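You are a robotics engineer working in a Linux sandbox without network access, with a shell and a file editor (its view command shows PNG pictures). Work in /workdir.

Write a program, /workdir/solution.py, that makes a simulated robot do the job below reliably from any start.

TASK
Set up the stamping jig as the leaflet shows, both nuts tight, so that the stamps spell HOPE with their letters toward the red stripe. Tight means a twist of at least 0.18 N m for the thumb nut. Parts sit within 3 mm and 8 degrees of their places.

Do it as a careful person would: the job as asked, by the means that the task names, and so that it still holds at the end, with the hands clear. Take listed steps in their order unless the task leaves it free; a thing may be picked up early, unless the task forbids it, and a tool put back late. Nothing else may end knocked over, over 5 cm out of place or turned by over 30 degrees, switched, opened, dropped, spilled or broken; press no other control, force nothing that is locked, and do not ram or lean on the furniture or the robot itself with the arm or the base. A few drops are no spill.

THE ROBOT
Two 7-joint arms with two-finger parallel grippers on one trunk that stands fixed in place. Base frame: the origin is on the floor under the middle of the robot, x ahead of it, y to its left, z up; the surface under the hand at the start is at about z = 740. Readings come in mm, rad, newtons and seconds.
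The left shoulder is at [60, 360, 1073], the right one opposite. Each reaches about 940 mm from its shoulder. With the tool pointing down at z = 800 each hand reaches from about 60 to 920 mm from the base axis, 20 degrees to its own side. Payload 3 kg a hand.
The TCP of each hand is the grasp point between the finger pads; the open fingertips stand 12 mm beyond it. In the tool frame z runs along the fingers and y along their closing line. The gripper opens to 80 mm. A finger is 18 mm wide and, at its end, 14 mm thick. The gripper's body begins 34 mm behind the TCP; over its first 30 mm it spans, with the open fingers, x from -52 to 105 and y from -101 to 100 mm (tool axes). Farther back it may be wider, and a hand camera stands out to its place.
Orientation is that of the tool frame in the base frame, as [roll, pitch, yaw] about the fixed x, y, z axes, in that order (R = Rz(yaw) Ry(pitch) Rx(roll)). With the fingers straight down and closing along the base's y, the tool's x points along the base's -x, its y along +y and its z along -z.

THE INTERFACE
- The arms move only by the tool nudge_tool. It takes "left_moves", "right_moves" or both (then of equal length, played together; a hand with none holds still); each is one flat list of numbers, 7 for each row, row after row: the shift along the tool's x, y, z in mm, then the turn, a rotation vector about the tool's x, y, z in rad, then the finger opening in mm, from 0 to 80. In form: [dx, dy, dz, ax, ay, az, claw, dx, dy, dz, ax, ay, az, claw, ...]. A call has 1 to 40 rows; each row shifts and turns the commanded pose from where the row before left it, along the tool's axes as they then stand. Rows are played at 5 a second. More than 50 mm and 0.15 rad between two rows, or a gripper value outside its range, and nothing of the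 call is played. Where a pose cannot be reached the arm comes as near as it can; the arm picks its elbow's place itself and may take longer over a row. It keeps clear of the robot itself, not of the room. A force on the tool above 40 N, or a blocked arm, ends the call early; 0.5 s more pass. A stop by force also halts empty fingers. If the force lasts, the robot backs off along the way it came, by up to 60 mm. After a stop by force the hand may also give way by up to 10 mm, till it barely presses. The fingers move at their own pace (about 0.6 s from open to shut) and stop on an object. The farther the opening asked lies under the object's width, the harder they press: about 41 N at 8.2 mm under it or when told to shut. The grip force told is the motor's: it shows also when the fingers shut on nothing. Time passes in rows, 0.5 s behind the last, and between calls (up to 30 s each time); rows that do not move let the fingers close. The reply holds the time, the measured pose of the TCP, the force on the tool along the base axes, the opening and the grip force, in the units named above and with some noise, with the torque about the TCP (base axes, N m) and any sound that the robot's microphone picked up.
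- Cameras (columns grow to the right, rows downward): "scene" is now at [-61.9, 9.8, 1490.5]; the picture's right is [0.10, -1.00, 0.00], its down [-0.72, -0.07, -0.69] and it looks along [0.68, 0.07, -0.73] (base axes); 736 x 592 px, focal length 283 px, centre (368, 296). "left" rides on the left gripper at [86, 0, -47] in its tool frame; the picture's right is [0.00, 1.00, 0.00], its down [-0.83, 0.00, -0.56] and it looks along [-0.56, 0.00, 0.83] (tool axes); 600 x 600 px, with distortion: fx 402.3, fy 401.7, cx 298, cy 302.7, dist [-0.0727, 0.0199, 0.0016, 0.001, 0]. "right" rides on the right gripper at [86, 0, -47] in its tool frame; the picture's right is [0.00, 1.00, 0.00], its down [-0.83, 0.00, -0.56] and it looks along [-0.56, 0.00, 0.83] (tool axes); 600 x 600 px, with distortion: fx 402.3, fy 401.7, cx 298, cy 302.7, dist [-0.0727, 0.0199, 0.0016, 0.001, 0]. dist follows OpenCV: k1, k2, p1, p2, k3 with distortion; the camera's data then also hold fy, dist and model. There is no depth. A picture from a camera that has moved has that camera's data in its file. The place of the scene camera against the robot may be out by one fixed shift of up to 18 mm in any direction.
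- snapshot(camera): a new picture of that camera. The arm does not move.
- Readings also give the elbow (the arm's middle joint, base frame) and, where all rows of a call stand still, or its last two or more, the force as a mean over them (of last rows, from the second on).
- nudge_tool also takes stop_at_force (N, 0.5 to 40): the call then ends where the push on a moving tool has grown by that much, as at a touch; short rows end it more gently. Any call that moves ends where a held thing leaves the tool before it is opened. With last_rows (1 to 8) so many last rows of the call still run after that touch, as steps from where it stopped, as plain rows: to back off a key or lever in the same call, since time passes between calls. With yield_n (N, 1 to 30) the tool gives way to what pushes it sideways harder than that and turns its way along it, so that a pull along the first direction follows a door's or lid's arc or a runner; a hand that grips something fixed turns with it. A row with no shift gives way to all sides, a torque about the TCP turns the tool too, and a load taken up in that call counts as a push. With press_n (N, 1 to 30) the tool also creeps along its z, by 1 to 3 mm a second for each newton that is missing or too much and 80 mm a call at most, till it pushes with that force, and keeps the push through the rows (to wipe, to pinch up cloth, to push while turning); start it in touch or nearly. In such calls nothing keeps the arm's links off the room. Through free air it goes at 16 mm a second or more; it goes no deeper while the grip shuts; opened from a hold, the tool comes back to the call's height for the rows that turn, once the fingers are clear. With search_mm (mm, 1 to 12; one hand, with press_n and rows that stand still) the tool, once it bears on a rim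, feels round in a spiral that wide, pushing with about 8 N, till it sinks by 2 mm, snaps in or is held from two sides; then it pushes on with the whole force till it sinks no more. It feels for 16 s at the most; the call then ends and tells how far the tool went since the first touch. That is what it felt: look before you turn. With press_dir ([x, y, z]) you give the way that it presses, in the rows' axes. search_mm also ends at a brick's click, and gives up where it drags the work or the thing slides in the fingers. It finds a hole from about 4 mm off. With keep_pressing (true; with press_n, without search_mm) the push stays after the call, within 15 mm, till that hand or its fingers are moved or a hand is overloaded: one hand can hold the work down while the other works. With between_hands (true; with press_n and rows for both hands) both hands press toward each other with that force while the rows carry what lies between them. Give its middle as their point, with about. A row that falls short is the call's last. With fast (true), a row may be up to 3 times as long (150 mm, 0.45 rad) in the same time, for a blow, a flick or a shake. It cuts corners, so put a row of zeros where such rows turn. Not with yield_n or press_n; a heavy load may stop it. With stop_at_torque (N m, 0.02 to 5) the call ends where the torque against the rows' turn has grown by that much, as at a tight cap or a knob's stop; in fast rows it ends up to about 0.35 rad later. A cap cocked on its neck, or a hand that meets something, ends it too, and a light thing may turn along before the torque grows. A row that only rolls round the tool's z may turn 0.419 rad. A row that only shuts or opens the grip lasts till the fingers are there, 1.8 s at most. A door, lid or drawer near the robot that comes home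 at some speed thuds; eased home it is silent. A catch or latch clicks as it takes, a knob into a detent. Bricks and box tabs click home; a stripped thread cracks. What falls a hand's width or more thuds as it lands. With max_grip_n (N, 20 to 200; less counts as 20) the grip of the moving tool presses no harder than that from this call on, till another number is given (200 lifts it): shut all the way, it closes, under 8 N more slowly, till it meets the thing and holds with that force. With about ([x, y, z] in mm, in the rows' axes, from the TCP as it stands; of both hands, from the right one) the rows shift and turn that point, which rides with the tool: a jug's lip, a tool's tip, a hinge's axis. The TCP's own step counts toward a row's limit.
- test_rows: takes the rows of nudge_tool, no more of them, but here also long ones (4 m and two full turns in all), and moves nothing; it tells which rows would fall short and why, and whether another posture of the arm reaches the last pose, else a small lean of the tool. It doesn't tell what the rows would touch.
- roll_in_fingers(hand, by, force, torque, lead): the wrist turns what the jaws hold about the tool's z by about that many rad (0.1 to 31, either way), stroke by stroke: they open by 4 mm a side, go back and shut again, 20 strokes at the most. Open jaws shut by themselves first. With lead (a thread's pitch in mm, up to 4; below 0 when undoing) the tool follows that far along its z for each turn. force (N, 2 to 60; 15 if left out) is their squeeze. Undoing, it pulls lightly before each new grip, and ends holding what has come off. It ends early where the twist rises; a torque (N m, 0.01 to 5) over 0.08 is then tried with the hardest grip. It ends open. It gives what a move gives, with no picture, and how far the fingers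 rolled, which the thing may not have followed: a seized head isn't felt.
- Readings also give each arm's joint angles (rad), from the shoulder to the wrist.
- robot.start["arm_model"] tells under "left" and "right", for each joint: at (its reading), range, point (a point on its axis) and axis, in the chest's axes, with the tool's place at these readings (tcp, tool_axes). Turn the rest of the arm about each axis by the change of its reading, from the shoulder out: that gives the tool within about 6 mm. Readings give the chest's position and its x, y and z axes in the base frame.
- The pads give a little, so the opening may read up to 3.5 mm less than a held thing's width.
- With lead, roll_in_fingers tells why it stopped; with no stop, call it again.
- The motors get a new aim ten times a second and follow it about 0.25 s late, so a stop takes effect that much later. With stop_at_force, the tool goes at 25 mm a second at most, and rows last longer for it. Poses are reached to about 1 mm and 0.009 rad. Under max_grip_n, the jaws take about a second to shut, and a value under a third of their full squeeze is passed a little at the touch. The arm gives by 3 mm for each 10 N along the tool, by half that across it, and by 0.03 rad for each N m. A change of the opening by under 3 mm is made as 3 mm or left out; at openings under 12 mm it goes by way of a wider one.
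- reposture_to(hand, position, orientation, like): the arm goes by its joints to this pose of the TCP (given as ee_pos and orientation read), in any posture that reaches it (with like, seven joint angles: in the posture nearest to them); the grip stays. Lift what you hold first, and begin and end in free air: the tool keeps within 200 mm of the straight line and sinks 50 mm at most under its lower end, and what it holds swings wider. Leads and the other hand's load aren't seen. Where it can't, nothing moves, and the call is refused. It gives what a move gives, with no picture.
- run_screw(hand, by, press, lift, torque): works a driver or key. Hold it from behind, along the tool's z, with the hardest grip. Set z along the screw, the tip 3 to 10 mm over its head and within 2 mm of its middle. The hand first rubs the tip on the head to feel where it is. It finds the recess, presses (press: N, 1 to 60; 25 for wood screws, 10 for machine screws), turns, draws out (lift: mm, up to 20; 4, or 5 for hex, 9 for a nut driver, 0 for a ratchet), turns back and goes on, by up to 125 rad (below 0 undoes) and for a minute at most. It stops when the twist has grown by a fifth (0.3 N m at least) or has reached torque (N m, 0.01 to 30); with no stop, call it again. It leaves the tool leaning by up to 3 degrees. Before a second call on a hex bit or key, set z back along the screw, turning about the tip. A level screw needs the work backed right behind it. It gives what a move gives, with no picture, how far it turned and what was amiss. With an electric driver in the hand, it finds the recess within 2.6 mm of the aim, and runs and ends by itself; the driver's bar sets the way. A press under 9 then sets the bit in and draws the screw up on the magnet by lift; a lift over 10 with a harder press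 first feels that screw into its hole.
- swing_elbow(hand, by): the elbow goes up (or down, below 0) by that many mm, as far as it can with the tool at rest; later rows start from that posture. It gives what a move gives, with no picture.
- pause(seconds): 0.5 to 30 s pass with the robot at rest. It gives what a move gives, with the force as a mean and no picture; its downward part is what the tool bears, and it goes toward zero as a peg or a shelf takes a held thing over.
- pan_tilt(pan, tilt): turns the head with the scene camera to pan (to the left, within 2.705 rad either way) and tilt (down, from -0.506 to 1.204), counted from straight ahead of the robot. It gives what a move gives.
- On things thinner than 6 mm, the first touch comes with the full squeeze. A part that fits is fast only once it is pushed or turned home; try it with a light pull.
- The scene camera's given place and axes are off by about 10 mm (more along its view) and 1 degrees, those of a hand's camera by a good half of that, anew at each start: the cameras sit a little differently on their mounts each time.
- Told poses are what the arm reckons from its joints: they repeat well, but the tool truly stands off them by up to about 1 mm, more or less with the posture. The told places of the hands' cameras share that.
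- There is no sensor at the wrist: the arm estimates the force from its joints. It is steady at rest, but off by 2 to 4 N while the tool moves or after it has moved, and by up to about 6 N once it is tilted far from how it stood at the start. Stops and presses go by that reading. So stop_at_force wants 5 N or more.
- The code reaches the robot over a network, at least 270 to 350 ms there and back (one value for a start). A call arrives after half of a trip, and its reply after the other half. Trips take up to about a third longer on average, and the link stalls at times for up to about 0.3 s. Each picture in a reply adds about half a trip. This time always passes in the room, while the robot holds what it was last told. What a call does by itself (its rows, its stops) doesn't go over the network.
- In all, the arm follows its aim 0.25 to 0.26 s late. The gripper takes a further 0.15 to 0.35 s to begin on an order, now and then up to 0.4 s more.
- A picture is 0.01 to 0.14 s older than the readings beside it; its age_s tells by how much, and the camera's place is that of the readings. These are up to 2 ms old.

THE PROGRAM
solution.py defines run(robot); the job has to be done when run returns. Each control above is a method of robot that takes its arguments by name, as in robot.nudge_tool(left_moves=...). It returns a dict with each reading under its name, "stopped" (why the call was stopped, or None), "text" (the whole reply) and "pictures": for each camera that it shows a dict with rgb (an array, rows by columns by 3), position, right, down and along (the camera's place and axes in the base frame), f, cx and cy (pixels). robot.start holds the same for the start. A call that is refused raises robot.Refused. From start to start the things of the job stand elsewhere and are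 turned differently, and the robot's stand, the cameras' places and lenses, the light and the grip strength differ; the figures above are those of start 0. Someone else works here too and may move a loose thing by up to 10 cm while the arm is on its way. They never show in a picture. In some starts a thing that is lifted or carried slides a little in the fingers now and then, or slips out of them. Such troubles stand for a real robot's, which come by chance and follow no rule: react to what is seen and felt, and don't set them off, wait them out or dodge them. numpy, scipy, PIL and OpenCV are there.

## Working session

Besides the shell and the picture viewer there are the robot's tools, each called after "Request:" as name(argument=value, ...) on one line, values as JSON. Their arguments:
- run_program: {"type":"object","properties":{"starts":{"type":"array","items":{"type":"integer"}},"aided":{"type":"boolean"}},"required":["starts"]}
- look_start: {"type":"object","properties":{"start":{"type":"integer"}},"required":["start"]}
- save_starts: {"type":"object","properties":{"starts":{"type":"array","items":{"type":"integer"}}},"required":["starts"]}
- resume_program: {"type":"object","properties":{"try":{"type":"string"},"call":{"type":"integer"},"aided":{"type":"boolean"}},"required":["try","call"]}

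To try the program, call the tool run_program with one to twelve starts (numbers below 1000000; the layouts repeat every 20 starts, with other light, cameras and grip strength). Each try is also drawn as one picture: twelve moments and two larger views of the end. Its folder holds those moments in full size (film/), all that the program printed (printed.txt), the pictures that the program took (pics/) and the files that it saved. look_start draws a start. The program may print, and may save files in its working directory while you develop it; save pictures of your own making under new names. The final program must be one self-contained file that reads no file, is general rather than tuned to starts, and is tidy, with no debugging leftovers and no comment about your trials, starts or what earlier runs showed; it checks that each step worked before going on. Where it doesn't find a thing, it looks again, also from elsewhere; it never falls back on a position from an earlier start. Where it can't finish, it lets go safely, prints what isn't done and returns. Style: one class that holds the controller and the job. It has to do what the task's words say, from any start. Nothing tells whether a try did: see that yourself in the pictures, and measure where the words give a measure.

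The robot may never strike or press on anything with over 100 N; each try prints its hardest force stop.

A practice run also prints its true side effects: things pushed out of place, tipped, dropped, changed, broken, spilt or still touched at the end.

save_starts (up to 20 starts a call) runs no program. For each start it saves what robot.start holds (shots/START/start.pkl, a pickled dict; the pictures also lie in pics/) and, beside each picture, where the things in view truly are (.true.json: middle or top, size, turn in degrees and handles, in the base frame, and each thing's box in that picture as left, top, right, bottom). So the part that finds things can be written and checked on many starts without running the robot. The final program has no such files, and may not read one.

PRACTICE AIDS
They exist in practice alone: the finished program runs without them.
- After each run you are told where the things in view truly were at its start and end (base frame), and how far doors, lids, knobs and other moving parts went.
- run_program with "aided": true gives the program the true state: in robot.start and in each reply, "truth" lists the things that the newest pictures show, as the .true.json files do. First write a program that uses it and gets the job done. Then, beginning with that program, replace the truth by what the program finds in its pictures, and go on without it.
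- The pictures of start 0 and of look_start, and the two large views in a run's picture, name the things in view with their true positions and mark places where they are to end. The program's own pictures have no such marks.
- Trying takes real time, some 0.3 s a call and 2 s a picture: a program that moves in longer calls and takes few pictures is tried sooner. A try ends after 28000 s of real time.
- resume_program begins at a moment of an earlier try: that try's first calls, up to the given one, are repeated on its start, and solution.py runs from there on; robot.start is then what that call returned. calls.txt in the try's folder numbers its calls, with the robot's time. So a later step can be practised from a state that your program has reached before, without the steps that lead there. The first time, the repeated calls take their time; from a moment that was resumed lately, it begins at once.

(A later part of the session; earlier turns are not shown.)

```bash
                self.release(hand)
                part.pose = inverse(self.jig) @ spot
                self.find_loose([self.look_at(hand, place(part.pose), heading(self.tool[hand]), 0.15, 200)])
                return
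        raise Setback("no free spot to put the nut down")

    def mount_nut(self):
        """Starts a nut on a free stud and runs it down; one that lies awkwardly is first put in a better place."""
        taken = [part.pose[1, 3] for part in self.parts if part.kind == "nut" and part.seated]
        studs = [y for y in STUDS if all(abs(y - other) > 20 for other in taken)]
        for _ in range(4):
            nuts = self.need("nut")[:len(studs)]
            for nut, hand, y in product(nuts, ("right", "left"), studs[::-1]):
                seat = shift(0, y, NUT_START_Z)
                if lean(nut.pose) < 0.01 and self.spare_reach(hand, self.jig @ seat @ hand_axes(0)) > 12:
                    nut.pose = shift(*place(nut.pose))
                    grasp, opening, merit = self.plan_grasp(hand, nut, upright=True)
                    if merit > 0:
                        self.pick(hand, nut, grasp, opening)
                        return self.screw_on(hand, nut, seat)
            for nut, hand in product(nuts, ("right", "left")):
                grasp, opening, merit = self.plan_grasp(hand, nut)
                if merit > 0:
                    self.pick(hand, nut, grasp, opening)
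                    self.set_aside(hand)
                    break
            else:
                raise Setback("no nut can be reached")
        raise Setback("no nut lies so that it can be screwed on")

    def screw_on(self, hand, nut, seat):
        """Sets the held nut on a stud, runs it down in long strokes of the wrist, and tightens it."""
        def wrist_at(angle, pose):
            upright = shift(*place(pose)) @ hand_axes(0)
            return shift(*place(pose)) @ hand_axes(self.azimuth(hand, upright) + SIDE[hand] * (angle - 0.95))

        stroke = 4.2
        first = wrist_at(SIDE[hand] * stroke / 2, self.jig @ seat)
        seat = seat @ turn(z=heading(first) - heading(self.jig @ seat @ inverse(nut.grip)))
        self.insert(hand, seat)
        rolls = [[0, 0, 0, 0, 0, stroke / 11]] * 11
        self.rise(hand, -1.0)
        self.play(hand, rolls, about=[float(v) for v in place(nut.grip)])
        raise RuntimeError("stop here")

    # ------------------------------------------------------------ the job

    def prepare(self):
        if self.jig is None:
            self.find_jig()
        views = []
        for hand in ("right", "left"):
            if hand not in self.camera_offset:
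                self.calibrate(hand)
            if hand == "right":
                self.read_stamps(hand)
            views += self.survey(hand)
        self.leaflet = guess_leaflet([self.hidden(view) for view in views], self.jig)
        self.find_loose(views)

    def run(self):
        self.prepare()
        self.mount_part(self.need("plate")[0], PLATE_SEAT, ("left", "right"))
        self.mount_part(self.need("guide")[0], GUIDE_SEAT, ("left", "right"))
        self.mount_nut()


TABLE_HEIGHT = 740.0


class Part:
    def __init__(self, kind, pose, found=0.0):
        self.kind, self.pose, self.found, self.seated, self.grip, self.letter = kind, pose, found, False, None, None
E
cat > dev.py <<'E'


# ================================================================ development wrapper
import pickle, time, traceback, os
np.set_printoptions(suppress=True, precision=2, linewidth=200)
LOG = open("log.txt", "w", buffering=1)
def log(*a): print(*a, file=LOG)
def brief(x):
    if isinstance(x, np.ndarray) and x.shape == (4, 4): return f"<{place(x).round(1)} yaw{np.degrees(heading(x)):.1f} lean{np.degrees(lean(x)):.1f}>"
    if isinstance(x, Part): return f"{x.kind}{'' if x.letter is None else WORD[x.letter]}{brief(x.pose)}"
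    if isinstance(x, SimpleNamespace): return f"view{getattr(x, 'n', '')}"
    if isinstance(x, (list, tuple)): return "(" + ",".join(brief(v) for v in x[:8]) + ")"
    if isinstance(x, (float, np.floating)): return f"{x:.2f}"
    if isinstance(x, np.ndarray) and x.size > 8: return "arr"
    return str(x)
class Tap:
    def __init__(s, robot, n=0):
        s.r = robot; s.n = n; s.start = robot.start; s.Refused = robot.Refused; s.t = 0; s.truth = []
    def __getattr__(s, name):
        def call(**kw):
            out = getattr(s.r, name)(**kw); s.n += 1; s.t = out.get("time_s", s.t)
            if name == "snapshot": s.pic = out["pictures"]; s.truth = out.get("truth", [])
            else:
                h = kw.get("hand") or ("left" if "left_moves" in kw else "right")
                ex = {k: v for k, v in out.items() if not k.startswith(("left_", "right_", "chest", "head", "left j", "right j", "stopped in")) and k not in ("stopped", "text", "time_s", "truth", "pictures")}
                o = {k: v for k, v in kw.items() if "moves" not in k}
                log(f"        #{s.n} t{s.t} {name[:5]} {h[0]} rows{len(kw.get(h + '_moves', [])) // 7} {o or ''} p{out[h + '_ee_pos']} F{out[h + '_force']} T{out[h + '_wrist_torque']} w{out[h + '_width']}/{out[h + '_finger_force']} q7 {out[h + '_joint angles'][6]}", (out["stopped"] or "")[:70], ex or "")
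            return out
        return call
DEPTH = [0]
def traced(name, fn):
    def wrapper(self, *a, **k):
        ind = " " * DEPTH[0]; log(f"{ind}> {name}{brief(a)} #{self.robot.n}"); DEPTH[0] += 1; t0 = time.process_time()
        if name in SAVE: pickle.dump({k: v for k, v in vars(self).items() if k != "robot"}, open(f"state{self.robot.n}_{name}.pkl", "wb"))
        try: out = fn(self, *a, **k)
        except Setback as e: log(f"{ind}! {name}: {e}"); raise
        finally: DEPTH[0] -= 1
        extra = ""
        if name == "check_grip": extra = f"grip {place(self.held.grip)} pitch {np.degrees(np.arctan2(self.held.grip[0, 2], -self.held.grip[2, 2])):.1f} roll {np.degrees(self.held.grip[1, 2]):.1f} found {self.held.found:.2f} at {brief(inverse(self.jig) @ a[1].tool @ self.held.grip)} " + truth_of(self, self.held.kind, a[1].tool @ self.held.grip)
        if name == "measure": extra = brief(a[0]) + truth_of(self, a[0].kind, self.pose_of(a[0]))
        if name in ("follow_jig", "calibrate", "find_jig"): extra = brief(self.jig)
        if name in ("find_loose", "read_stamps"): extra = " ".join(brief(p) + f"{p.found:.2f}" for p in self.parts if not p.seated and (p.kind == "stamp") == (name == "read_stamps"))
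        log(f"{ind}< {name} {brief(out) if out is not None else ''} {extra} cpu{time.process_time() - t0:.1f}")
        return out
    return wrapper
def truth_of(self, kind, pose):
    mid = apply(pose, (0, 0, KINDS[kind].box[2][0] / 2)); ts = [t for t in self.robot.truth if t["name"].endswith(kind)]
    if not ts: return ""
    t = min(ts, key=lambda t: length(mid - t["centre"]))
    return f" ERR{(mid - t['centre']).round(1)} tilt{t['tilt']} yaw{t['yaw']}"
SAVE = ("mount_part", "mount_nut", "screw_on", "tighten", "check_grip", "measure", "follow_jig", "find_loose", "mount_stamp", "recover")
SKIP = ("take", "play", "azimuth", "wrist_angle", "spare_reach", "track", "follow", "rise", "obstacles", "clearance", "parking", "pose_of", "hidden", "behind_leaflet", "loose", "look", "look_at", "cross", "grip", "travel", "run")
for _n, _f in list(vars(StampingJob).items()):
    if type(_f).__name__ == "function" and not _n.startswith("_") and _n not in SKIP: setattr(StampingJob, _n, traced(_n, _f))
_look = StampingJob.look
def look(self, hand):
    view = _look(self, hand); view.n = self.robot.n
    pic = dict(self.robot.pic[hand]); pic["rgb"] = cv2.imencode(".png", pic["rgb"])[1]
    pickle.dump(dict(pic=pic, hand=hand, truth=self.robot.truth), open(f"view{view.n}.pkl", "wb"))
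    return view
StampingJob.look = look
def run(robot):
    job = StampingJob(Tap(robot))
    try: job.run()
    except Exception as e:
        log(traceback.format_exc()); print("EXC", repr(e))
E
cat > ../build.sh <<'E'
cd /workdir/src; cat p1_geom.py p2_models.py p3_job.py ${1:-dev.py} > ../solution.py; python -m py_compile ../solution.py
E
sh ../build.sh
```

```text
(no output)
```

```bash
cd /workdir && cat build.sh && cat src/p1_geom.py
```

```text
cd /workdir/src; cat p1_geom.py p2_models.py p3_job.py ${1:-dev.py} > ../solution.py; python -m py_compile ../solution.py
"""Sets up the stamping jig: plate, guide, two thumb nuts, then the stamps that spell the word.

Lengths are in mm, angles in rad, and a pose is a 4 x 4 matrix. The jig's frame lies on the
board under the middle of the jig, with x pointing away from the red stripe and z up. A loose
part's frame lies in the middle of its top face, with y along its length.
"""
from itertools import combinations, permutations, product
from types import SimpleNamespace

import cv2
import numpy as np
from scipy.ndimage import gaussian_filter1d, maximum_filter
from scipy.spatial.transform import Rotation

QUARTER = np.pi / 2
GAMMA = 2.2
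SIDE = {"left": 1, "right": -1}
inverse = np.linalg.inv
length = np.linalg.norm


# ---------------------------------------------------------------- geometry

def shift(x=0.0, y=0.0, z=0.0):
    pose = np.eye(4)
    pose[:3, 3] = x, y, z
    return pose


def turn(x=0.0, y=0.0, z=0.0):
    pose = np.eye(4)
    pose[:3, :3] = cv2.Rodrigues(np.array([x, y, z], float))[0]
    return pose


def nudged(pose, change):
    """The pose, shifted along and turned about its own axes."""
    return pose @ shift(*change[:3]) @ turn(*change[3:6])


def place(pose):
    return pose[:3, 3]


def apply(pose, points):
    return np.asarray(points, float) @ pose[:3, :3].T + pose[:3, 3]


def twist(pose):
    return Rotation.from_matrix(pose[:3, :3]).as_rotvec()


def heading(pose):
    return np.arctan2(-pose[0, 1], pose[1, 1])


def lean(pose):
    return np.arccos(min(1.0, abs(pose[2, 2])))


def wrap(angle):
    return (angle + np.pi) % (2 * np.pi) - np.pi


def hand_axes(yaw, tilt=0.0, roll=0.0):
    """Fingers down; at yaw 0 the camera is on the robot's side, and a tilt raises the camera."""
    return turn(z=yaw) @ turn(y=tilt) @ turn(x=roll) @ turn(y=np.pi)


def corners(box):
    return np.array(list(product(*box)), float)


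def shell(box, pitch):
    """Points all over the surface of a box."""
    grid = corners([np.linspace(low, high, int(np.ceil((high - low) / pitch)) + 1) for low, high in box])
    return grid[np.isclose(grid[:, :, None], box).any((1, 2))]


def depth_outside(box, points):
    """Distance of points from a box, below zero inside it."""
    low, high = np.transpose(box)
    out = np.maximum(low - points, points - high)
    return length(np.maximum(out, 0), axis=-1) + np.minimum(out.max(-1), 0)


# ---------------------------------------------------------------- shapes
# A shape lists points on a thing's edges, each as [point, direction of the edge, normal of its face].

def edge(start, end, normal=(0, 0, 1), pitch=4.0):
    start, along = np.array(start, float), np.subtract(end, start)
    shares = np.linspace(0, 1, max(2, round(length(along) / pitch)) + 2)[1:-1]
    return np.array([[start + share * along, along / length(along), normal] for share in shares])


def rectangle(x, y, z, half_x, half_y, pitch=4.0):
    ring = [(x + a * half_x, y + b * half_y, z) for a, b in [(1, 1), (-1, 1), (-1, -1), (1, -1), (1, 1)]]
    return np.vstack([edge(start, end, pitch=pitch) for start, end in zip(ring, ring[1:])])


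def circle(y, z, radius, count):
    angles = np.arange(count) * 2 * np.pi / count
    return np.array([[(radius * c, y + radius * s, z), (-s, c, 0), (0, 0, 1)]
                     for c, s in zip(np.cos(angles), np.sin(angles))])


def carried(pose, shape):
    return shape @ pose[:3, :3].T + np.outer((1, 0, 0), place(pose))


# ---------------------------------------------------------------- pictures

def read_picture(picture):
    axes = np.transpose([picture["right"], picture["down"], picture["along"]])
    eye = shift(*picture["position"]) @ turn(*Rotation.from_matrix(axes).as_rotvec())
    lens = np.array([[picture["f"], 0, picture["cx"]], [0, picture.get("fy", picture["f"]), picture["cy"]], [0, 0, 1]])
    image = cv2.GaussianBlur(picture["rgb"].astype(np.float32) ** GAMMA, (0, 0), 0.7) ** (1 / GAMMA)
    return SimpleNamespace(eye=eye, lens=lens, warp=np.array(picture.get("dist", np.zeros(5)), float), image=image,
                           soft=cv2.GaussianBlur(image, (0, 0), 1.0), open=np.pad(np.ones(np.subtract(image.shape[:2], 12), np.uint8), 6))


def to_pixels(view, points):
    """Pixels of points that are given in the camera's frame."""
    x, y = np.moveaxis(points[..., :2] / np.maximum(points[..., 2:], 1), -1, 0)
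    k1, k2, p1, p2, k3 = view.warp
    r2 = np.minimum(x * x + y * y, 3)
    gain = 1 + r2 * (k1 + r2 * (k2 + r2 * k3))
    bent = [x * gain + 2 * p1 * x * y + p2 * (r2 + 2 * x * x), y * gain + p1 * (r2 + 2 * y * y) + 2 * p2 * x * y]
    return np.stack(bent, -1) * np.diag(view.lens)[:2] + view.lens[:2, 2]


def project(view, points):
    return to_pixels(view, apply(inverse(view.eye), points))


def sample(image, pixels):
    """The image's values at pixels; zero outside it."""
    flat = pixels.reshape(-1, 2).astype(np.float32)
    grid = np.resize(flat, (len(flat) // 1000 + 1, 1000, 2))
    values = cv2.remap(image, grid, None, cv2.INTER_LINEAR).reshape(-1, *image.shape[2:])
    return values[:len(flat)].reshape(pixels.shape[:-1] + image.shape[2:])


def cover(view, points, margin):
    """Marks as hidden what lies behind a convex body."""
    hull = cv2.convexHull(np.clip(project(view, points), -3000, 3000).astype(np.int32))
    cv2.fillConvexPoly(view.open, hull, 0)
    cv2.polylines(view.open, [hull], True, 0, 2 * margin + 1)


def plan_view(view, pose, span_x, span_y, pitch):
    """The picture laid flat on the x-y plane of a pose: points, their colours and which are in view."""
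    x, y = np.meshgrid(np.arange(*span_x, pitch), np.arange(*span_y, pitch), indexing="ij")
    points = apply(pose, np.stack([x, y, 0 * x], -1))
    pixels = project(view, points)
    return points, sample(view.image, pixels), sample(view.open, pixels) > 0


def at_height(view, points, z):
    """Where the lines of sight through points meet a level plane."""
    rays = points - place(view.eye)
    return place(view.eye) + rays * (z - view.eye[2, 3]) / rays[..., 2:]


def redness(colours):
    return (colours[..., 0] - colours[..., 1]) / (colours[..., 0] + colours[..., 1] + 12)


def saturation(colours):
    return np.ptp(colours, axis=-1) / (colours.max(-1) + 6)


def edge_pixels(view, shapes):
    """Pixels of edge points given in the camera's frame, the directions across them, and which can be seen."""
    points, along, normals = np.moveaxis(shapes, -2, 0)
    pixels = to_pixels(view, points)
    across = (to_pixels(view, points + 0.1 * along) - pixels)[..., ::-1] * (1, -1)
    across /= length(across, axis=-1, keepdims=True) + 1e-9
    facing = (points * normals).sum(-1) < -0.15 * length(points, axis=-1)
    return pixels, across, facing & (sample(view.open, pixels) > 0)


def find_edges(view, shape, reach):
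    """The picture's edges within reach (pixels) of a shape given in the camera's frame."""
    pixels, across, seen = edge_pixels(view, shape)
    steps = np.arange(-reach - 2, reach + 2.01, 0.25)
    lines = pixels[:, None] + steps[:, None] * across[:, None]
    along = across[:, None, ::-1] * (1, -1)
    light = np.mean([sample(view.image, lines + side * along) ** GAMMA for side in (-1, 0, 1)], axis=0)
    slope = 4 * length(gaussian_filter1d(light, 2.5, axis=1, order=1), axis=2)
    level = length(light, axis=2) + 40 ** GAMMA
    peaks = (slope >= np.roll(slope, 1, 1)) & (slope > np.roll(slope, -1, 1)) & (abs(steps) < reach)
    merit = peaks * np.sqrt(slope / level) * np.exp(-0.5 * (steps / reach) ** 2)
    best, index = np.clip(merit.argmax(1), 1, len(steps) - 2), np.arange(len(shape))
    before, peak, after = (slope[index, best + side] for side in (-1, 0, 1))
    offset = steps[best] + 0.25 * np.clip((before - after) / (2 * (before - 2 * peak + after) - 1e-6), -1, 1)
    weight = seen * merit.any(1) * np.clip((peak / level[index, best] - 0.03) / 0.07, 0, 1)
    return pixels + offset[:, None] * across, across, weight, seen


def fit(shape, views, posing, spread, reaches):
    """Fits a shape to the edges in pictures.

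    posing(values) gives the shape's pose in each camera's frame; the values start at zero and are
    expected within spread. Each camera may also stand a little off its told place. Returns the
    values and the share of the edge points in view that were found where they should be.
    """
    def poses(trial):
        offsets = 0.15 * trial[len(spread):].reshape(-1, 3)
        return [shift(*offset) @ pose for offset, pose in zip(offsets, posing(trial[:len(spread)] * spread))]

    def misses(trial):
        drawn = [to_pixels(view, apply(pose, shape[:, 0])) for view, pose in zip(views, poses(trial))]
        return ((np.concatenate(drawn) - pixels) * across).sum(1)

    state = np.zeros(len(spread) + 3 * len(views))
    free = np.eye(len(state))[:len(state) if len(views) > 1 else len(spread)]
    for reach in reaches:
        found = [find_edges(view, carried(pose, shape), reach) for view, pose in zip(views, poses(state))]
        pixels, across, weight, seen = (np.concatenate(part) for part in zip(*found))
        miss = misses(state)
        slopes = np.transpose([(misses(state + 1e-3 * unit) - miss) / 1e-3 for unit in free]) @ free
        step = np.zeros(len(state))
        for scale in np.geomspace(reach, max(0.5, reach / 4), 8):
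            weighted = slopes.T * weight / (1 + ((miss + slopes @ step) / scale) ** 2) / max(1, scale) ** 2
            step = -np.linalg.solve(weighted @ slopes + np.eye(len(state)), weighted @ miss + state)
        state += step
    hits = weight * (abs(misses(state)) < 1.3)
    return state[:len(spread)] * spread, hits.sum() / max(seen.sum(), 0.15 * len(shape))


def refine(shape, views, pose, spread, reaches=(6, 4, 3, 2, 2)):
    """The pose that fits best near a given one, and the share of the edges found."""
    change, found = fit(shape, views, lambda values: [inverse(view.eye) @ nudged(pose, values) for view in views],
                        np.array(spread, float), reaches)
    return nudged(pose, change), found


def edge_merit(shape, views, poses, width):
    """For each of many poses, how strongly the pictures change across the shape's edges."""
    total, count = 0.0, 0.0
    for view in views:
        local = inverse(view.eye) @ np.asarray(poses)
        shapes = np.einsum("hij,nkj->hnki", local[:, :3, :3], shape)
        shapes[:, :, 0] += local[:, None, :3, 3]
        pixels, across, seen = edge_pixels(view, shapes)
        one, other = (sample(view.soft, pixels + side * width * across) for side in (1, -1))
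        contrast = length(one - other, axis=-1) / (length(one + other, axis=-1) / 2 + 60)
        total, count = total + (seen * np.tanh(contrast / 0.2)).sum(1), count + seen.sum(1)
    return total / np.maximum(count, 0.2 * len(shape) * len(views))


def climb(merit, spread, first=400, rounds=8):
    """Looks for the values, within about spread of zero, with the most merit. Returns both."""
    dice = np.random.default_rng(0)
    spread = np.array(spread, float)
    trials = dice.uniform(-1, 1, (first, len(spread))) * spread
    merits = merit(trials)
    for scale in first ** (-1 / len(spread)) * np.geomspace(1, 0.15, rounds):
        best = np.argsort(-merits)[:12]
        fresh = np.repeat(trials[best], 12, 0) + dice.normal(size=(144, len(spread))) * spread * scale
        trials, merits = np.vstack([trials[best], fresh]), np.concatenate([merits[best], merit(fresh)])
    return trials[merits.argmax()], merits.max()


def painted(patches):
    """Points and their colours on level patches, of which each hides the earlier ones."""
    points, colours = np.zeros((0, 3)), np.zeros((0, 3))
    for (x, y), z, pitch, colour in patches:
        free = depth_outside([x, y], points[:, :2]) > 2
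        fresh = corners([np.linspace(low + 3, high - 3, 2 + int((high - low) / step))
                         for (low, high), step in zip((x, y), pitch)] + [[z]])
        points, colours = np.vstack([points[free], fresh]), np.vstack([colours[free], [colour] * len(fresh)])
    return points, colours


def likeness(view, paint, poses):
    """For each of many poses in the camera's frame, how well the picture's colours follow painted points."""
    pixels = to_pixels(view, paint[0] @ poses[:, :3, :3].transpose(0, 2, 1) + poses[:, None, :3, 3])
    seen = (sample(view.open, pixels) > 0)[..., None]
    count = seen.sum(1, keepdims=True) + 1e-3
    one, other = (seen * (logs - (seen * logs).sum(1, keepdims=True) / count)
                  for logs in (np.log(sample(view.image, pixels) + 15), np.log(paint[1] + 15)))
    one, other = (logs - 0.5 * logs.mean(2, keepdims=True) for logs in (one, other))
    match = (one * other).sum((1, 2)) / np.sqrt((one * one).sum((1, 2)) * (other * other).sum((1, 2)) + 1e-6)
    return match * np.minimum(1, count.ravel() / (0.4 * len(paint[0])))
```

```bash
cd /workdir && cat src/p2_models.py
```

```text
# ---------------------------------------------------------------- the things

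STUDS = (60, -60)
SOCKETS = (30, 10, -10, -30)
RACK_SLOTS = (-125, -165, -205, -245)
TABLE_Z, ANVIL_Z, STUD_Z = -9.0, 27.8, 57.0

LABEL = rectangle(-64, 0, 0.1, 8, 55)
STRIPE = np.vstack([edge((-25.8, -79.5, 20), (-25.8, 79.5, 20)),
                    *[edge((-35, y, 20), (-25.8, y, 20), pitch=1.5) for y in (-79.5, 79.5)]])
MARKS = np.vstack([LABEL, STRIPE, rectangle(30, 0, 0, 110, 280, 16)])
ANVIL = rectangle(0, 0, ANVIL_Z, 8.9, 72)
WOOD, WHITE, BLACK = (150, 120, 70), (150, 150, 145), (15, 15, 15)
JIG_PAINT = painted([([(-115, 160), (-315, 315)], TABLE_Z, (22, 30), WOOD),
                     ([(-80, 140), (-280, 280)], 0, (30, 30), (60, 35, 22)),
                     ([(-72, -56), (-55, 55)], 0, (20, 10), (130, 120, 95)),
                     ([(-35, 35), (-85, 85)], 19, (12, 14), BLACK),
                     ([(-36, -26), (-80, 80)], 20, (20, 7), (160, 30, 20)),
                     ([(-9, 9), (-72, 72)], ANVIL_Z, (20, 10), (110, 110, 110))])
BOARD = [(-80, 140), (-280, 280), (TABLE_Z, 0)]
RACK = [(50, 80), (-265, -105), (0, 22)]
FIXTURES = [[(-600, 900), (-900, 900), (-100, TABLE_Z)], BOARD, RACK, [(-36, 35), (-85, 85), (0, 20)],
            [(-9, 9), (-72, 72), (0, ANVIL_Z)], *[[(-3, 3), (y - 3, y + 3), (0, STUD_Z)] for y in STUDS],
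            *[[(-37, -13), (y - 6, y + 6), (0, 10)] for y in (145, 235)]]

LEAFLET_SLOPE = turn(y=np.radians(-70))
LEAFLET = [(-10, 288), (-218, 218), (-60, 7)]
LEAFLET_FACE = apply(LEAFLET_SLOPE, corners([(5, 12, 20), np.linspace(-204, 204, 50), [0]]))
LEAFLET_AROUND = np.vstack([corners([(-7, -14), np.linspace(-225, 225, 50), [0]]),
                            corners([(0, 8, 16), (-245, -232, -219, 219, 232, 245), [0]])])

HAND = np.vstack([shell(box, pitch) for box, pitch in [
    ([(-19, 19), (-102, 102), (-50, -34)], 10), ([(-31, 31), (-102, 102), (-126, -50)], 26),
    ([(-53, -26), (-19, 19), (-85, -42)], 10), ([(72, 112), (-20, 20), (-84, -38)], 10),
    ([(25, 85), (-12, 12), (-90, -60)], 15), ([(-55, 55), (-55, 55), (-300, -126)], 45)]])
FINGER = np.vstack([shell(box, 7) for box in [
    [(-9, 9), (0, 14), (-6, 12)], [(-10.5, 10.5), (0, 20), (-20, -6)], [(-10.5, 10.5), (0, 27), (-34, -20)]]])
PAD, WRIST, FOREARM_REACH = 7.0, 207.0, 719.0


def fingers(opening):
    return [(FINGER + (0, opening / 2, 0)) * (1, side, 1) for side in (1, -1)]


def stamp_edges():
    side = [edge((-6, y, top), (-6, y, bottom), (-1, 0, 0), pitch)
            for y in (-6, 6) for top, bottom, pitch in [(0, -28, 2), (-28, -72, 4)]]
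    side += [edge((-6, -6, z), (-6, 6, z), (-1, 0, 0), 1.5) for z in (-28, -72)]
    return np.vstack([rectangle(0, 0, 0, 6, 6, 1.5), *[carried(turn(z=k * QUARTER), np.vstack(side)) for k in range(4)]])


ROUND_HOLES = np.vstack([circle(y, 0, 3.45, 16) for y in STUDS])
SQUARE_HOLES = np.vstack([rectangle(0, y, 0, 6.45, 6.45, 2.5) for y in SOCKETS])
# hold: the range of heights, from the top face, for the middle of the pads. keys: the points that must meet
# their mates. way_in: how far the part travels from meeting them to its seat.
KINDS = {
    "plate": SimpleNamespace(box=[(-13, 13), (-70, 70), (-1.5, 0)], hold=(-1, 2), way_in=29.5,
                             keys=[(0, y, 0) for y in STUDS], edges=np.vstack([rectangle(0, 0, 0, 13, 70), ROUND_HOLES])),
    "guide": SimpleNamespace(box=[(-13, 13), (-72, 72), (-20, 0)], hold=(-9, -1), way_in=28.0,
                             keys=[(0, y, -20) for y in STUDS],
                             edges=np.vstack([rectangle(0, 0, 0, 13, 72), ROUND_HOLES, SQUARE_HOLES])),
    "nut": SimpleNamespace(box=[(-13, 13), (-13, 13), (-14, 0)], hold=(-5.5, -2), way_in=2.0,
                           keys=[(0, 0, -14)], edges=np.vstack([circle(0, 0, 12.7, 48), circle(0, 0, 3.1, 20)])),
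    "stamp": SimpleNamespace(box=[(-6, 6), (-6, 6), (-72, 0)], hold=(-13, -8), way_in=20.0,
                             keys=[(0, -6, -72), (0, 6, -72)], edges=stamp_edges()),
}
PLATE_SEAT, GUIDE_SEAT = shift(z=ANVIL_Z + 1.5), shift(z=ANVIL_Z + 21.5)
NUT_START_Z, NUT_HOME_Z, PITCH = 69.0, ANVIL_Z + 35.5, 1.0


# ---------------------------------------------------------------- finding them

def warmth(colours):
    return np.log((colours[..., 0] + 10) / (colours[..., 2] + 10))


def dark_holes(view, plane):
    """Small dark spots in a bright face near a plane: their points on it, and the colour round each."""
    points, colours, seen = plan_view(view, plane, (-260, 290), (-440, 440), 0.8)
    bright = np.log(cv2.GaussianBlur(colours[..., :2].mean(-1), (0, 0), 1.0) + 10)
    ring = np.round(circle(0, 0, 8, 12)[:, 0, :2]).astype(int)
    depth = np.min([np.roll(bright * seen, step, (0, 1)) for step in ring], axis=0) - bright
    depth = cv2.GaussianBlur(np.maximum(depth, 0) * seen, (0, 0), 1.5)
    spots = np.argwhere((depth > 0.12) & (depth == maximum_filter(depth, 11)))
    return [(points[i, j], np.median(colours[tuple(((ring + (i, j)) % bright.shape).T)], axis=0)) for i, j in spots]


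def guess_nut(view, views, hole):
    def pose(values):
        return shift(*at_height(view, hole, hole[2] + values[0])) @ turn(*values[1:])

    values, _ = climb(lambda trials: edge_merit(KINDS["nut"].edges, views, [pose(t) for t in trials], 1.5),
                      (18, 0.75, 0.75), 300, 5)
    return pose(values)


def bar_pose(one, other, roll=0.0):
    along = (one - other) / length(one - other)
    return shift(*(one + other) / 2) @ turn(z=np.arctan2(-along[0], along[1])) @ turn(x=np.arcsin(along[2])) @ turn(y=roll)


def guess_bar(kind, view, views, one, other):
    """A plate or guide whose round holes lie on two lines of sight, if the edges speak for one."""
    z = view.eye[2, 3] + (one[2] - view.eye[2, 3]) * (STUDS[0] - STUDS[1]) / length(one - other)

    def pose(values):
        return bar_pose(at_height(view, one, z + values[0] + values[1]), at_height(view, other, z + values[0] - values[1]), values[2])

    edges = KINDS[kind].edges
    if edge_merit(edges, [view], [pose((0, 0, 0))], 2)[0] > 0.45:
        return pose(climb(lambda trials: edge_merit(edges, views, [pose(t) for t in trials], 2), (10, 15, 0.4), 150, 4)[0])


def guess_leaflet(views, jig):
    """The leaflet's foot: where the table's warm colour gives way to pale card."""
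    pale = []
    for view in views:
        pixels = project(view, apply(jig, JIG_PAINT[0][JIG_PAINT[0][:, 2] == TABLE_Z]))
        wood = np.median(warmth(sample(view.image, pixels[sample(view.open, pixels) > 0])))
        pale.append(np.clip((wood - warmth(view.image)) / 0.25 - 1.3, -1, 1).astype(np.float32) * view.open)
    points = np.vstack([LEAFLET_FACE, LEAFLET_AROUND])
    signs = np.where(np.arange(len(points)) < len(LEAFLET_FACE), 1, -1) / len(points)

    def pose(values):
        return jig @ shift(200 + values[0], values[1], TABLE_Z) @ turn(z=values[2])

    def merit(trials):
        placed = np.array([apply(pose(trial), points) for trial in trials])
        return np.mean([sample(image, project(view, placed)) @ signs for view, image in zip(views, pale)], axis=0)

    values, best = climb(merit, (70, 220, 0.3), 1200)
    return pose(values) if best > 0.15 else None


def guess_jig(view, around, spread, trials):
    def pose(values):
        return around @ shift(*values[:2]) @ turn(z=values[2])

    values, match = climb(lambda tried: likeness(view, JIG_PAINT, inverse(view.eye) @ np.array([pose(t) for t in tried])),
                          spread, trials)
    return pose(values) if match > 0.6 else None


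def hand_eye(views, jig):
    """From pictures of the bare jig: how the camera sits off its told place, the jig's pose, the share of edges found."""
    def merit(trials):
        jigs = np.array([jig @ shift(*trial[:2]) @ turn(z=trial[2]) for trial in trials])
        backs = np.array([shift(*-trial[3:]) for trial in trials])
        return sum(likeness(view, JIG_PAINT, backs @ inverse(view.eye) @ jigs) for view in views)

    rough, _ = climb(merit, (15, 15, 0.04, 12, 12, 20), 300)

    def solved(values):
        return nudged(shift(*rough[3:]), values), jig @ shift(*values[6:9] + (*rough[:2], 0)) @ turn(z=rough[2] + values[9])

    def posing(values):
        offset, pose = solved(values)
        return [inverse(view.eye @ offset) @ pose for view in views]

    values, found = fit(np.vstack([MARKS, ANVIL]), views, posing,
                        np.array([6, 6, 6, 0.015, 0.015, 0.015, 10, 10, 3, 0.03]), (10, 8, 6, 4, 3, 2, 2))
    return *solved(values), found


def letter_match(view, stamp, letter):
    """How much the label on a stamp's front looks like a letter."""
    _, colours, _ = plan_view(view, stamp @ shift(-6.2, 0, -13.5) @ turn(y=QUARTER), (-7, 7), (-4.75, 4.75), 0.25)
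    glyph = cv2.putText(np.zeros((140, 140), np.uint8), letter, (15, 120), cv2.FONT_HERSHEY_SIMPLEX, 4, 255, 12)
    left, top, width, height = cv2.boundingRect(glyph)
    glyph = cv2.resize(glyph[top:top + height, left:left + width], (25, 34), interpolation=cv2.INTER_AREA)
    glyph = cv2.GaussianBlur(np.pad(glyph, 3).astype(np.float32), (0, 0), 1.5)
    return cv2.matchTemplate(-colours[:, ::-1].mean(-1), glyph, cv2.TM_CCOEFF_NORMED).max()
```

```bash
cd /workdir && sed -n 1,330p src/p3_job.py
```

```text
# ---------------------------------------------------------------- the robot and the job

WORD = "HOPE"
TORQUE = 0.3
HOVER = 45.0
STILL = [0.0] * 6
PROBES = [(0, 0), (0, 0), (0, 0.8), (0, -0.8), (0.8, 0), (-0.8, 0), (0, 1.6), (0, -1.6), (1.5, 0), (-1.5, 0)]


class Setback(Exception):
    """A step did not work out; the job looks again and repeats it."""


class StampingJob:
    def __init__(self, robot):
        self.robot = robot
        self.tool = {}
        self.take(robot.start)
        start = robot.start
        self.shoulder = {hand: np.add(start["chest position"], start["arm_model"][hand]["point"][0]) for hand in SIDE}
        self.mount = {hand: inverse(self.tool[hand]) @ read_picture(start["pictures"][hand]).eye for hand in SIDE}
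        self.table = TABLE_HEIGHT
        self.camera_offset = {}
        self.opening = dict.fromkeys(SIDE, 80.0)
        self.jig = self.leaflet = self.held = None
        self.parts = []

    # ------------------------------------------------------------ moving

    def take(self, reading):
        self.reading = reading
        for hand in SIDE:
            axes = Rotation.from_euler("xyz", reading[hand + "_orientation"])
            self.tool[hand] = shift(*reading[hand + "_ee_pos"]) @ turn(*axes.as_rotvec())
        return reading

    def play(self, hand, rows, **options):
        """Plays rows; tells whether they ran to their end."""
        for first in range(0, len(rows), 40):
            moves = [float(value) for row in rows[first:first + 40] for value in (*row, self.opening[hand])]
            reply = self.take(self.robot.nudge_tool(**{hand + "_moves": moves}, **options))
            if reply["stopped"] or "out of reach" in reply["text"]:
                return False
        return True

    def azimuth(self, hand, tool):
        out = apply(tool, (0, 0, -WRIST)) - self.shoulder[hand]
        return np.arctan2(out[1], out[0])

    def wrist_angle(self, hand, tool):
        """About what the last joint reads at a pose, counted from the middle of its range."""
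        return wrap(SIDE[hand] * (heading(tool) - self.azimuth(hand, tool)) + 0.95)

    def spare_reach(self, hand, tool):
        out = (apply(tool, (0, 0, -WRIST)) - self.shoulder[hand]) @ tool[:3, :3]
        return min(FOREARM_REACH - np.hypot(out[2], np.hypot(out[0], out[1]) - 88),
                   60 * (2.7 - abs(self.wrist_angle(hand, tool))))

    def track(self, hand, goals, step=45.0):
        """Poses a row apart from the tool through goals, turning the way that the wrist allows."""
        poses = [self.tool[hand]]
        yaw = self.azimuth(hand, poses[0]) + SIDE[hand] * self.reading[hand + "_joint angles"][6]
        yaw += wrap(heading(poses[0]) - yaw)
        for goal in goals:
            start = poses[-1]
            end_yaw = self.azimuth(hand, goal) + SIDE[hand] * (self.wrist_angle(hand, goal) - 0.95)
            upright = turn(z=-yaw) @ shift(*-place(start)) @ start
            tipping = twist(inverse(upright) @ turn(z=-end_yaw) @ goal)
            way = place(goal) - place(start)
            count = int(1 + max(length(way) / step, (length(tipping) + abs(end_yaw - yaw)) / 0.148))
            poses += [shift(*place(start) + share * way) @ turn(z=yaw + share * (end_yaw - yaw)) @ upright
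                      @ turn(*share * tipping) for share in np.linspace(0, 1, count + 1)[1:]] + [goal]
            yaw = end_yaw
        return poses

    def follow(self, hand, poses, **options):
        steps = [inverse(one) @ other for one, other in zip(poses, poses[1:])]
        return self.play(hand, [[*place(step), *twist(step)] for step in steps], **options)

    def rise(self, hand, by, step=20.0, **options):
        """Moves straight up, or down."""
        heights = np.linspace(0, by, int(abs(by) / step) + 2)
        return self.follow(hand, [shift(z=z) @ self.tool[hand] for z in heights], **options)

    def lower_to(self, hand, z, step=2.0):
        """Feels its way down to a height; tells how far above it the tool was stopped."""
        for _ in range(4):
            before = self.tool[hand][2, 3]
            if self.rise(hand, z - before, step, stop_at_force=6) or before - self.tool[hand][2, 3] < 1.5:
                break
            if self.tool[hand][2, 3] - z < 3.5:
                break
        return self.tool[hand][2, 3] - z

    def settle(self, hand, goal, keys, within):
        """Brings key points, given in the tool's frame, sideways to where a goal puts them."""
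        self.follow(hand, self.track(hand, [goal], 15.0))
        for _ in range(8):
            miss = apply(goal, keys) - apply(self.tool[hand], keys)
            error = inverse(self.tool[hand]) @ goal
            if length(miss[:, :2], axis=1).max() < within and length(twist(error)) < 0.012:
                break
            self.play(hand, [[*0.7 * np.clip(place(error), -20, 20), *0.7 * np.clip(twist(error), -0.1, 0.1)], STILL])

    def grip(self, hand, opening):
        self.opening[hand] = opening
        self.play(hand, [STILL] * 3)
        return self.reading[hand + "_width"]

    def obstacles(self, without=None):
        if self.jig is None:
            return []
        boxes = [(self.jig, box) for box in FIXTURES]
        boxes += [(self.pose_of(part), KINDS[part.kind].box) for part in self.parts if part not in (without, self.held)]
        if self.leaflet is None:
            boxes += [(self.jig @ shift(160, y, TABLE_Z) @ LEAFLET_SLOPE, LEAFLET) for y in (-200, 200)]
        else:
            boxes.append((self.leaflet @ LEAFLET_SLOPE, LEAFLET))
        return [(inverse(pose), np.array(box, float)) for pose, box in boxes]

    def clearance(self, tool, opening, obstacles, load=np.zeros((0, 3))):
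        """The least gap round the fingers and a load, or 4 mm less than that round the hand; 40 at most."""
        points = np.vstack([HAND, *fingers(opening), load])
        allowance, gap = 4 * (np.arange(len(points)) < len(HAND)), 40.0
        for into, box in obstacles:
            local = apply(into @ tool, points)
            if (local.min(0) < box[:, 1] + gap + 4).all() and (local.max(0) > box[:, 0] - gap - 4).all():
                gap = min(gap, (depth_outside(box, local) - allowance).min())
        return gap

    def travel(self, hand, goal, opening=None):
        """Goes to a pose over everything that is in the way, with the other arm parked."""
        for other in SIDE:
            if other != hand and length(place(self.tool[other]) - place(self.parking(other))) > 30:
                self.cross(other, self.parking(other), 80.0)
        self.cross(hand, goal, opening)

    def cross(self, hand, goal, opening):
        now, obstacles = self.tool[hand], self.obstacles()
        load = apply(self.held.grip, shell(KINDS[self.held.kind].box, 10)) if self.held else np.zeros((0, 3))
        width = self.reading[hand + "_width"]
        wanted = min(15, *[self.clearance(end, width, obstacles, load) - 1 for end in (now, goal)])
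        routes = []
        for up, back in sorted(product((0, 20, 40, 70, 100, 140), (0, 40, 90)), key=sum):
            z = max(now[2, 3], goal[2, 3]) + up
            over = [shift(-back, 0, z - end[2, 3]) @ end for end in (now, goal)]
            stops = [stop for stop, end in zip(over, (now, goal)) if length(place(stop) - place(end)) > 3]
            poses = self.track(hand, stops + [goal])
            checked = self.track(hand, stops + [goal], 20.0)[1:]
            if min(self.spare_reach(hand, pose) for pose in checked) > min(5, self.spare_reach(hand, now) - 1):
                gap = min(self.clearance(pose, width, obstacles, load) for pose in checked)
                routes.append((gap, poses))
                if gap >= wanted:
                    break
        if not routes or max(gap for gap, _ in routes) < min(0, wanted):
            raise Setback(f"no free way for the {hand} hand")
        if not self.follow(hand, max(routes, key=lambda route: route[0])[1]):
            raise Setback(f"the {hand} hand was stopped on its way")
        if opening is not None and opening != self.opening[hand]:
            self.grip(hand, opening)

    def parking(self, hand):
        return shift(*self.shoulder[hand] + (360, 40 * SIDE[hand], -40)) @ hand_axes(0)

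    # ------------------------------------------------------------ looking

    def look(self, hand):
        view = read_picture(self.robot.snapshot(camera=hand)["pictures"][hand])
        view.tool = self.tool[hand] = view.eye @ inverse(self.mount[hand])
        view.eye = view.eye @ self.camera_offset.get(hand, np.eye(4))
        view.frame = view.open.copy()
        for finger in fingers(self.reading[hand + "_width"]):
            cover(view, apply(view.tool, finger), 6 if hand in self.camera_offset else 25)
        return view

    def look_at(self, hand, target, yaw, tilt, distance):
        """Looks at a point of the jig's frame, from as near to the pose asked as reach and obstacles allow."""
        axes, obstacles = turn(z=heading(self.jig)) @ hand_axes(yaw, tilt), self.obstacles()
        tool = shift(*apply(self.jig, target) - apply(axes @ self.mount[hand], (0, 0, distance))) @ axes
        for _ in range(80):
            if self.spare_reach(hand, tool) < 15:
                inward = (self.shoulder[hand] - place(tool)) * (1, 1, 0)
                tool = shift(*5 * inward / length(inward)) @ tool
            elif self.clearance(tool, 80, obstacles) < 20:
                tool = shift(-2, 0, 5) @ tool
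            else:
                self.travel(hand, tool, 80.0)
                return self.look(hand)
        raise Setback(f"no place to look from with the {hand} hand")

    def find_jig(self):
        """Finds the jig roughly, with the head's camera or else from above with the hands'."""
        table = shift(650, 0, self.table - TABLE_Z)
        pictures = [self.robot.start["pictures"]["scene"]]
        for pan in (0.0, 0.4, -0.4, None):
            self.jig = guess_jig(read_picture(pictures.pop()), table, (280, 380, 0.7), 7000)
            if self.jig is not None:
                return
            if pan is not None:
                for hand in SIDE:
                    self.cross(hand, self.parking(hand), 80.0)
                self.take(self.robot.pan_tilt(pan=pan, tilt=0.8))
                pictures.append(self.robot.snapshot(camera="scene")["pictures"]["scene"])
        for hand in SIDE:
            self.travel(hand, shift(520, 120 * SIDE[hand], self.table + 320) @ hand_axes(0, 0.15), 80.0)
            self.jig = guess_jig(self.look(hand), table, (280, 380, 0.7), 7000)
            if self.jig is not None:
                return
        raise Setback("the jig is not in sight")

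    def calibrate(self, hand):
        """Learns how a hand's camera sits on its mount, from several views of the bare jig."""
        self.camera_offset.pop(hand, None)
        views = [self.look_at(hand, (-20, 0, 15), 0, 0, 260)]
        jig = guess_jig(views[0], self.jig, (120, 120, 0.3), 2000)
        if jig is None:
            self.jig = None
            raise Setback("the jig is not where it seemed to be")
        self.jig = jig
        for yaw, tilt, distance in [(0.8, -0.2, 180), (0, 0.3, 160), (-0.8, -0.35, 190), (-2.2, -0.1, 190), (-1.57, 0.25, 170)]:
            views.append(self.look_at(hand, (-20, 0, 15), SIDE[hand] * yaw, tilt, distance))
        offset, jig, found = hand_eye(views, self.jig)
        if found < 0.6:
            raise Setback(f"the {hand} camera's pictures of the jig do not agree")
        self.camera_offset[hand], self.jig = offset, jig

    def pose_of(self, part):
        return self.jig @ part.pose

    def hidden(self, view, but=None):
        """A copy of a view in which the parts that stand over the board hide what is behind them."""
        view = SimpleNamespace(**{**vars(view), "open": view.open.copy()})
        for part in self.parts:
            if part is not but:
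                pose = view.tool @ part.grip if part is self.held else self.pose_of(part)
                cover(view, apply(pose, corners(KINDS[part.kind].box)), 4)
        return view

    def follow_jig(self, view):
        """Measures the jig anew, since the board that carries it lies loose."""
        view = self.hidden(view)
        marks = np.vstack([LABEL, STRIPE, ANVIL])
        jig, found = refine(marks, [view], self.jig, (2, 2, 0.5, 0.0005, 0.0005, 0.02), (10, 6, 4, 3, 2, 2))
        if found < 0.55:
            jig = guess_jig(view, self.jig, (110, 110, 0.3), 2000)
            if jig is not None:
                jig, found = refine(marks, [view], jig, (4, 4, 0.5, 0.0005, 0.0005, 0.03), (14, 10, 6, 4, 3, 2, 2))
        if found < 0.55:
            raise Setback("the jig is not seen well enough")
        self.jig = jig

    def survey(self, hand, wide=False):
        """Pictures of a hand's half of the board and of the table round it."""
        side = SIDE[hand]
        looks = [((50, 180, 0), -QUARTER, 0.3, 280), ((20, 190, 0), 0, 0.15, 300), ((30, 0, 0), 0, 0.15, 300)]
        if wide:
            looks += [((-90, 100, 0), 0, 0.3, 280), ((0, 320, 0), 0, 0.2, 300), ((110, 120, 0), -2.2, 0.2, 240),
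                      ((100, 200, 0), -0.7, 0.1, 220)]
        return [self.look_at(hand, (x, side * y, z), side * yaw, tilt, distance) for (x, y, z), yaw, tilt, distance in looks]

    def behind_leaflet(self, point):
        x, y, _ = apply(inverse(self.leaflet), point) if self.leaflet is not None else (-1, 0, 0)
        return x > 0 and abs(y) < 330

    def find_loose(self, views):
        """Finds the plate, the guide and the nuts that are not yet on the jig, by their round holes."""
        self.parts = [part for part in self.parts if part.seated or part.kind == "stamp"]
        fixed = [self.hidden(view) for view in views]
        for view in fixed:
            cover(view, apply(self.jig, corners([(55, 75), RACK[1], (22, 22)])), 0)
        holes = [[hole for hole in dark_holes(view, self.jig @ shift(z=14)) if not self.behind_leaflet(hole[0])] for view in fixed]

        def known(view, point):
            return any(depth_outside(KINDS[part.kind].box, apply(inverse(pose), at_height(view, point, pose[2, 3]))) < 3
                       for part in self.parts for pose in [self.pose_of(part)] if part.kind != "stamp")

        def showing(point):
            return [view for view in fixed if sample(view.open, project(view, point[None]))[0]]

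        def note(kind, pose, found):
            if found > 0.65 and -12 < (inverse(self.jig) @ pose)[2, 3] < 80:
                self.parts.append(Part(kind, self.levelled(kind, inverse(self.jig) @ pose), found))
                return True

        for view, spots in zip(fixed, holes):
            for (one, _), (other, _) in combinations(spots, 2):
                if 105 < length(one - other) < 150 and not known(view, one) and not known(view, other):
                    for kind in ("guide", "plate"):
                        near = showing((one + other) / 2) or [view]
                        pose = guess_bar(kind, view, near, one, other)
                        if pose is not None and note(kind, *refine(KINDS[kind].edges, near, pose, (3, 3, 3, 0.05, 0.1, 0.05))):
                            break
        for view, spots in zip(fixed, holes):
            for hole, colour in spots:
                if warmth(colour) > 0.3 and colour[1] > 0.55 * colour[0] and not known(view, hole):
                    near = showing(hole) or [view]
                    note("nut", *refine(KINDS["nut"].edges, near, guess_nut(view, near, hole), (2, 2, 3, 0.2, 0.2, 1e-3), (3, 2, 2)))

    @staticmethod
    def levelled(kind, pose):
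        """A pose without the slight lean that is only an error of measuring."""
        flat = lean(pose) < (0.15 if kind == "nut" else 0.06)
        return shift(*place(pose)) @ turn(z=heading(pose)) if flat else pose

    def loose(self, kind):
        return sorted((part for part in self.parts if part.kind == kind and not part.seated), key=lambda part: -part.found)

    def need(self, kind):
        """The loose parts of a kind; looks for them if none is known."""
        for wide in (False, True):
            if not self.loose(kind):
                self.find_loose([view for hand in SIDE for view in self.survey(hand, wide)])
        if not self.loose(kind):
            raise Setback(f"no {kind} is in sight")
        return self.loose(kind)

    def read_stamps(self, hand):
        """Finds the stamps in the rack and reads their letters."""
        self.parts = [part for part in self.parts if part.kind != "stamp"]
        stamps = [Part("stamp", shift(65, y, 72)) for y in RACK_SLOTS]
        self.parts += stamps
        view = self.look_at(hand, (65, np.mean(RACK_SLOTS), 55), 0, -0.25, 170)
        for stamp in stamps:
            if not self.measure(stamp, view):
                raise Setback("a stamp is not in the rack")
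        matches = np.array([[letter_match(view, self.pose_of(stamp), letter) for letter in WORD] for stamp in stamps])
        order = max(permutations(range(len(WORD))), key=lambda order: matches[range(len(WORD)), order].sum())
        if matches[range(len(WORD)), order].mean() < 0.5:
```

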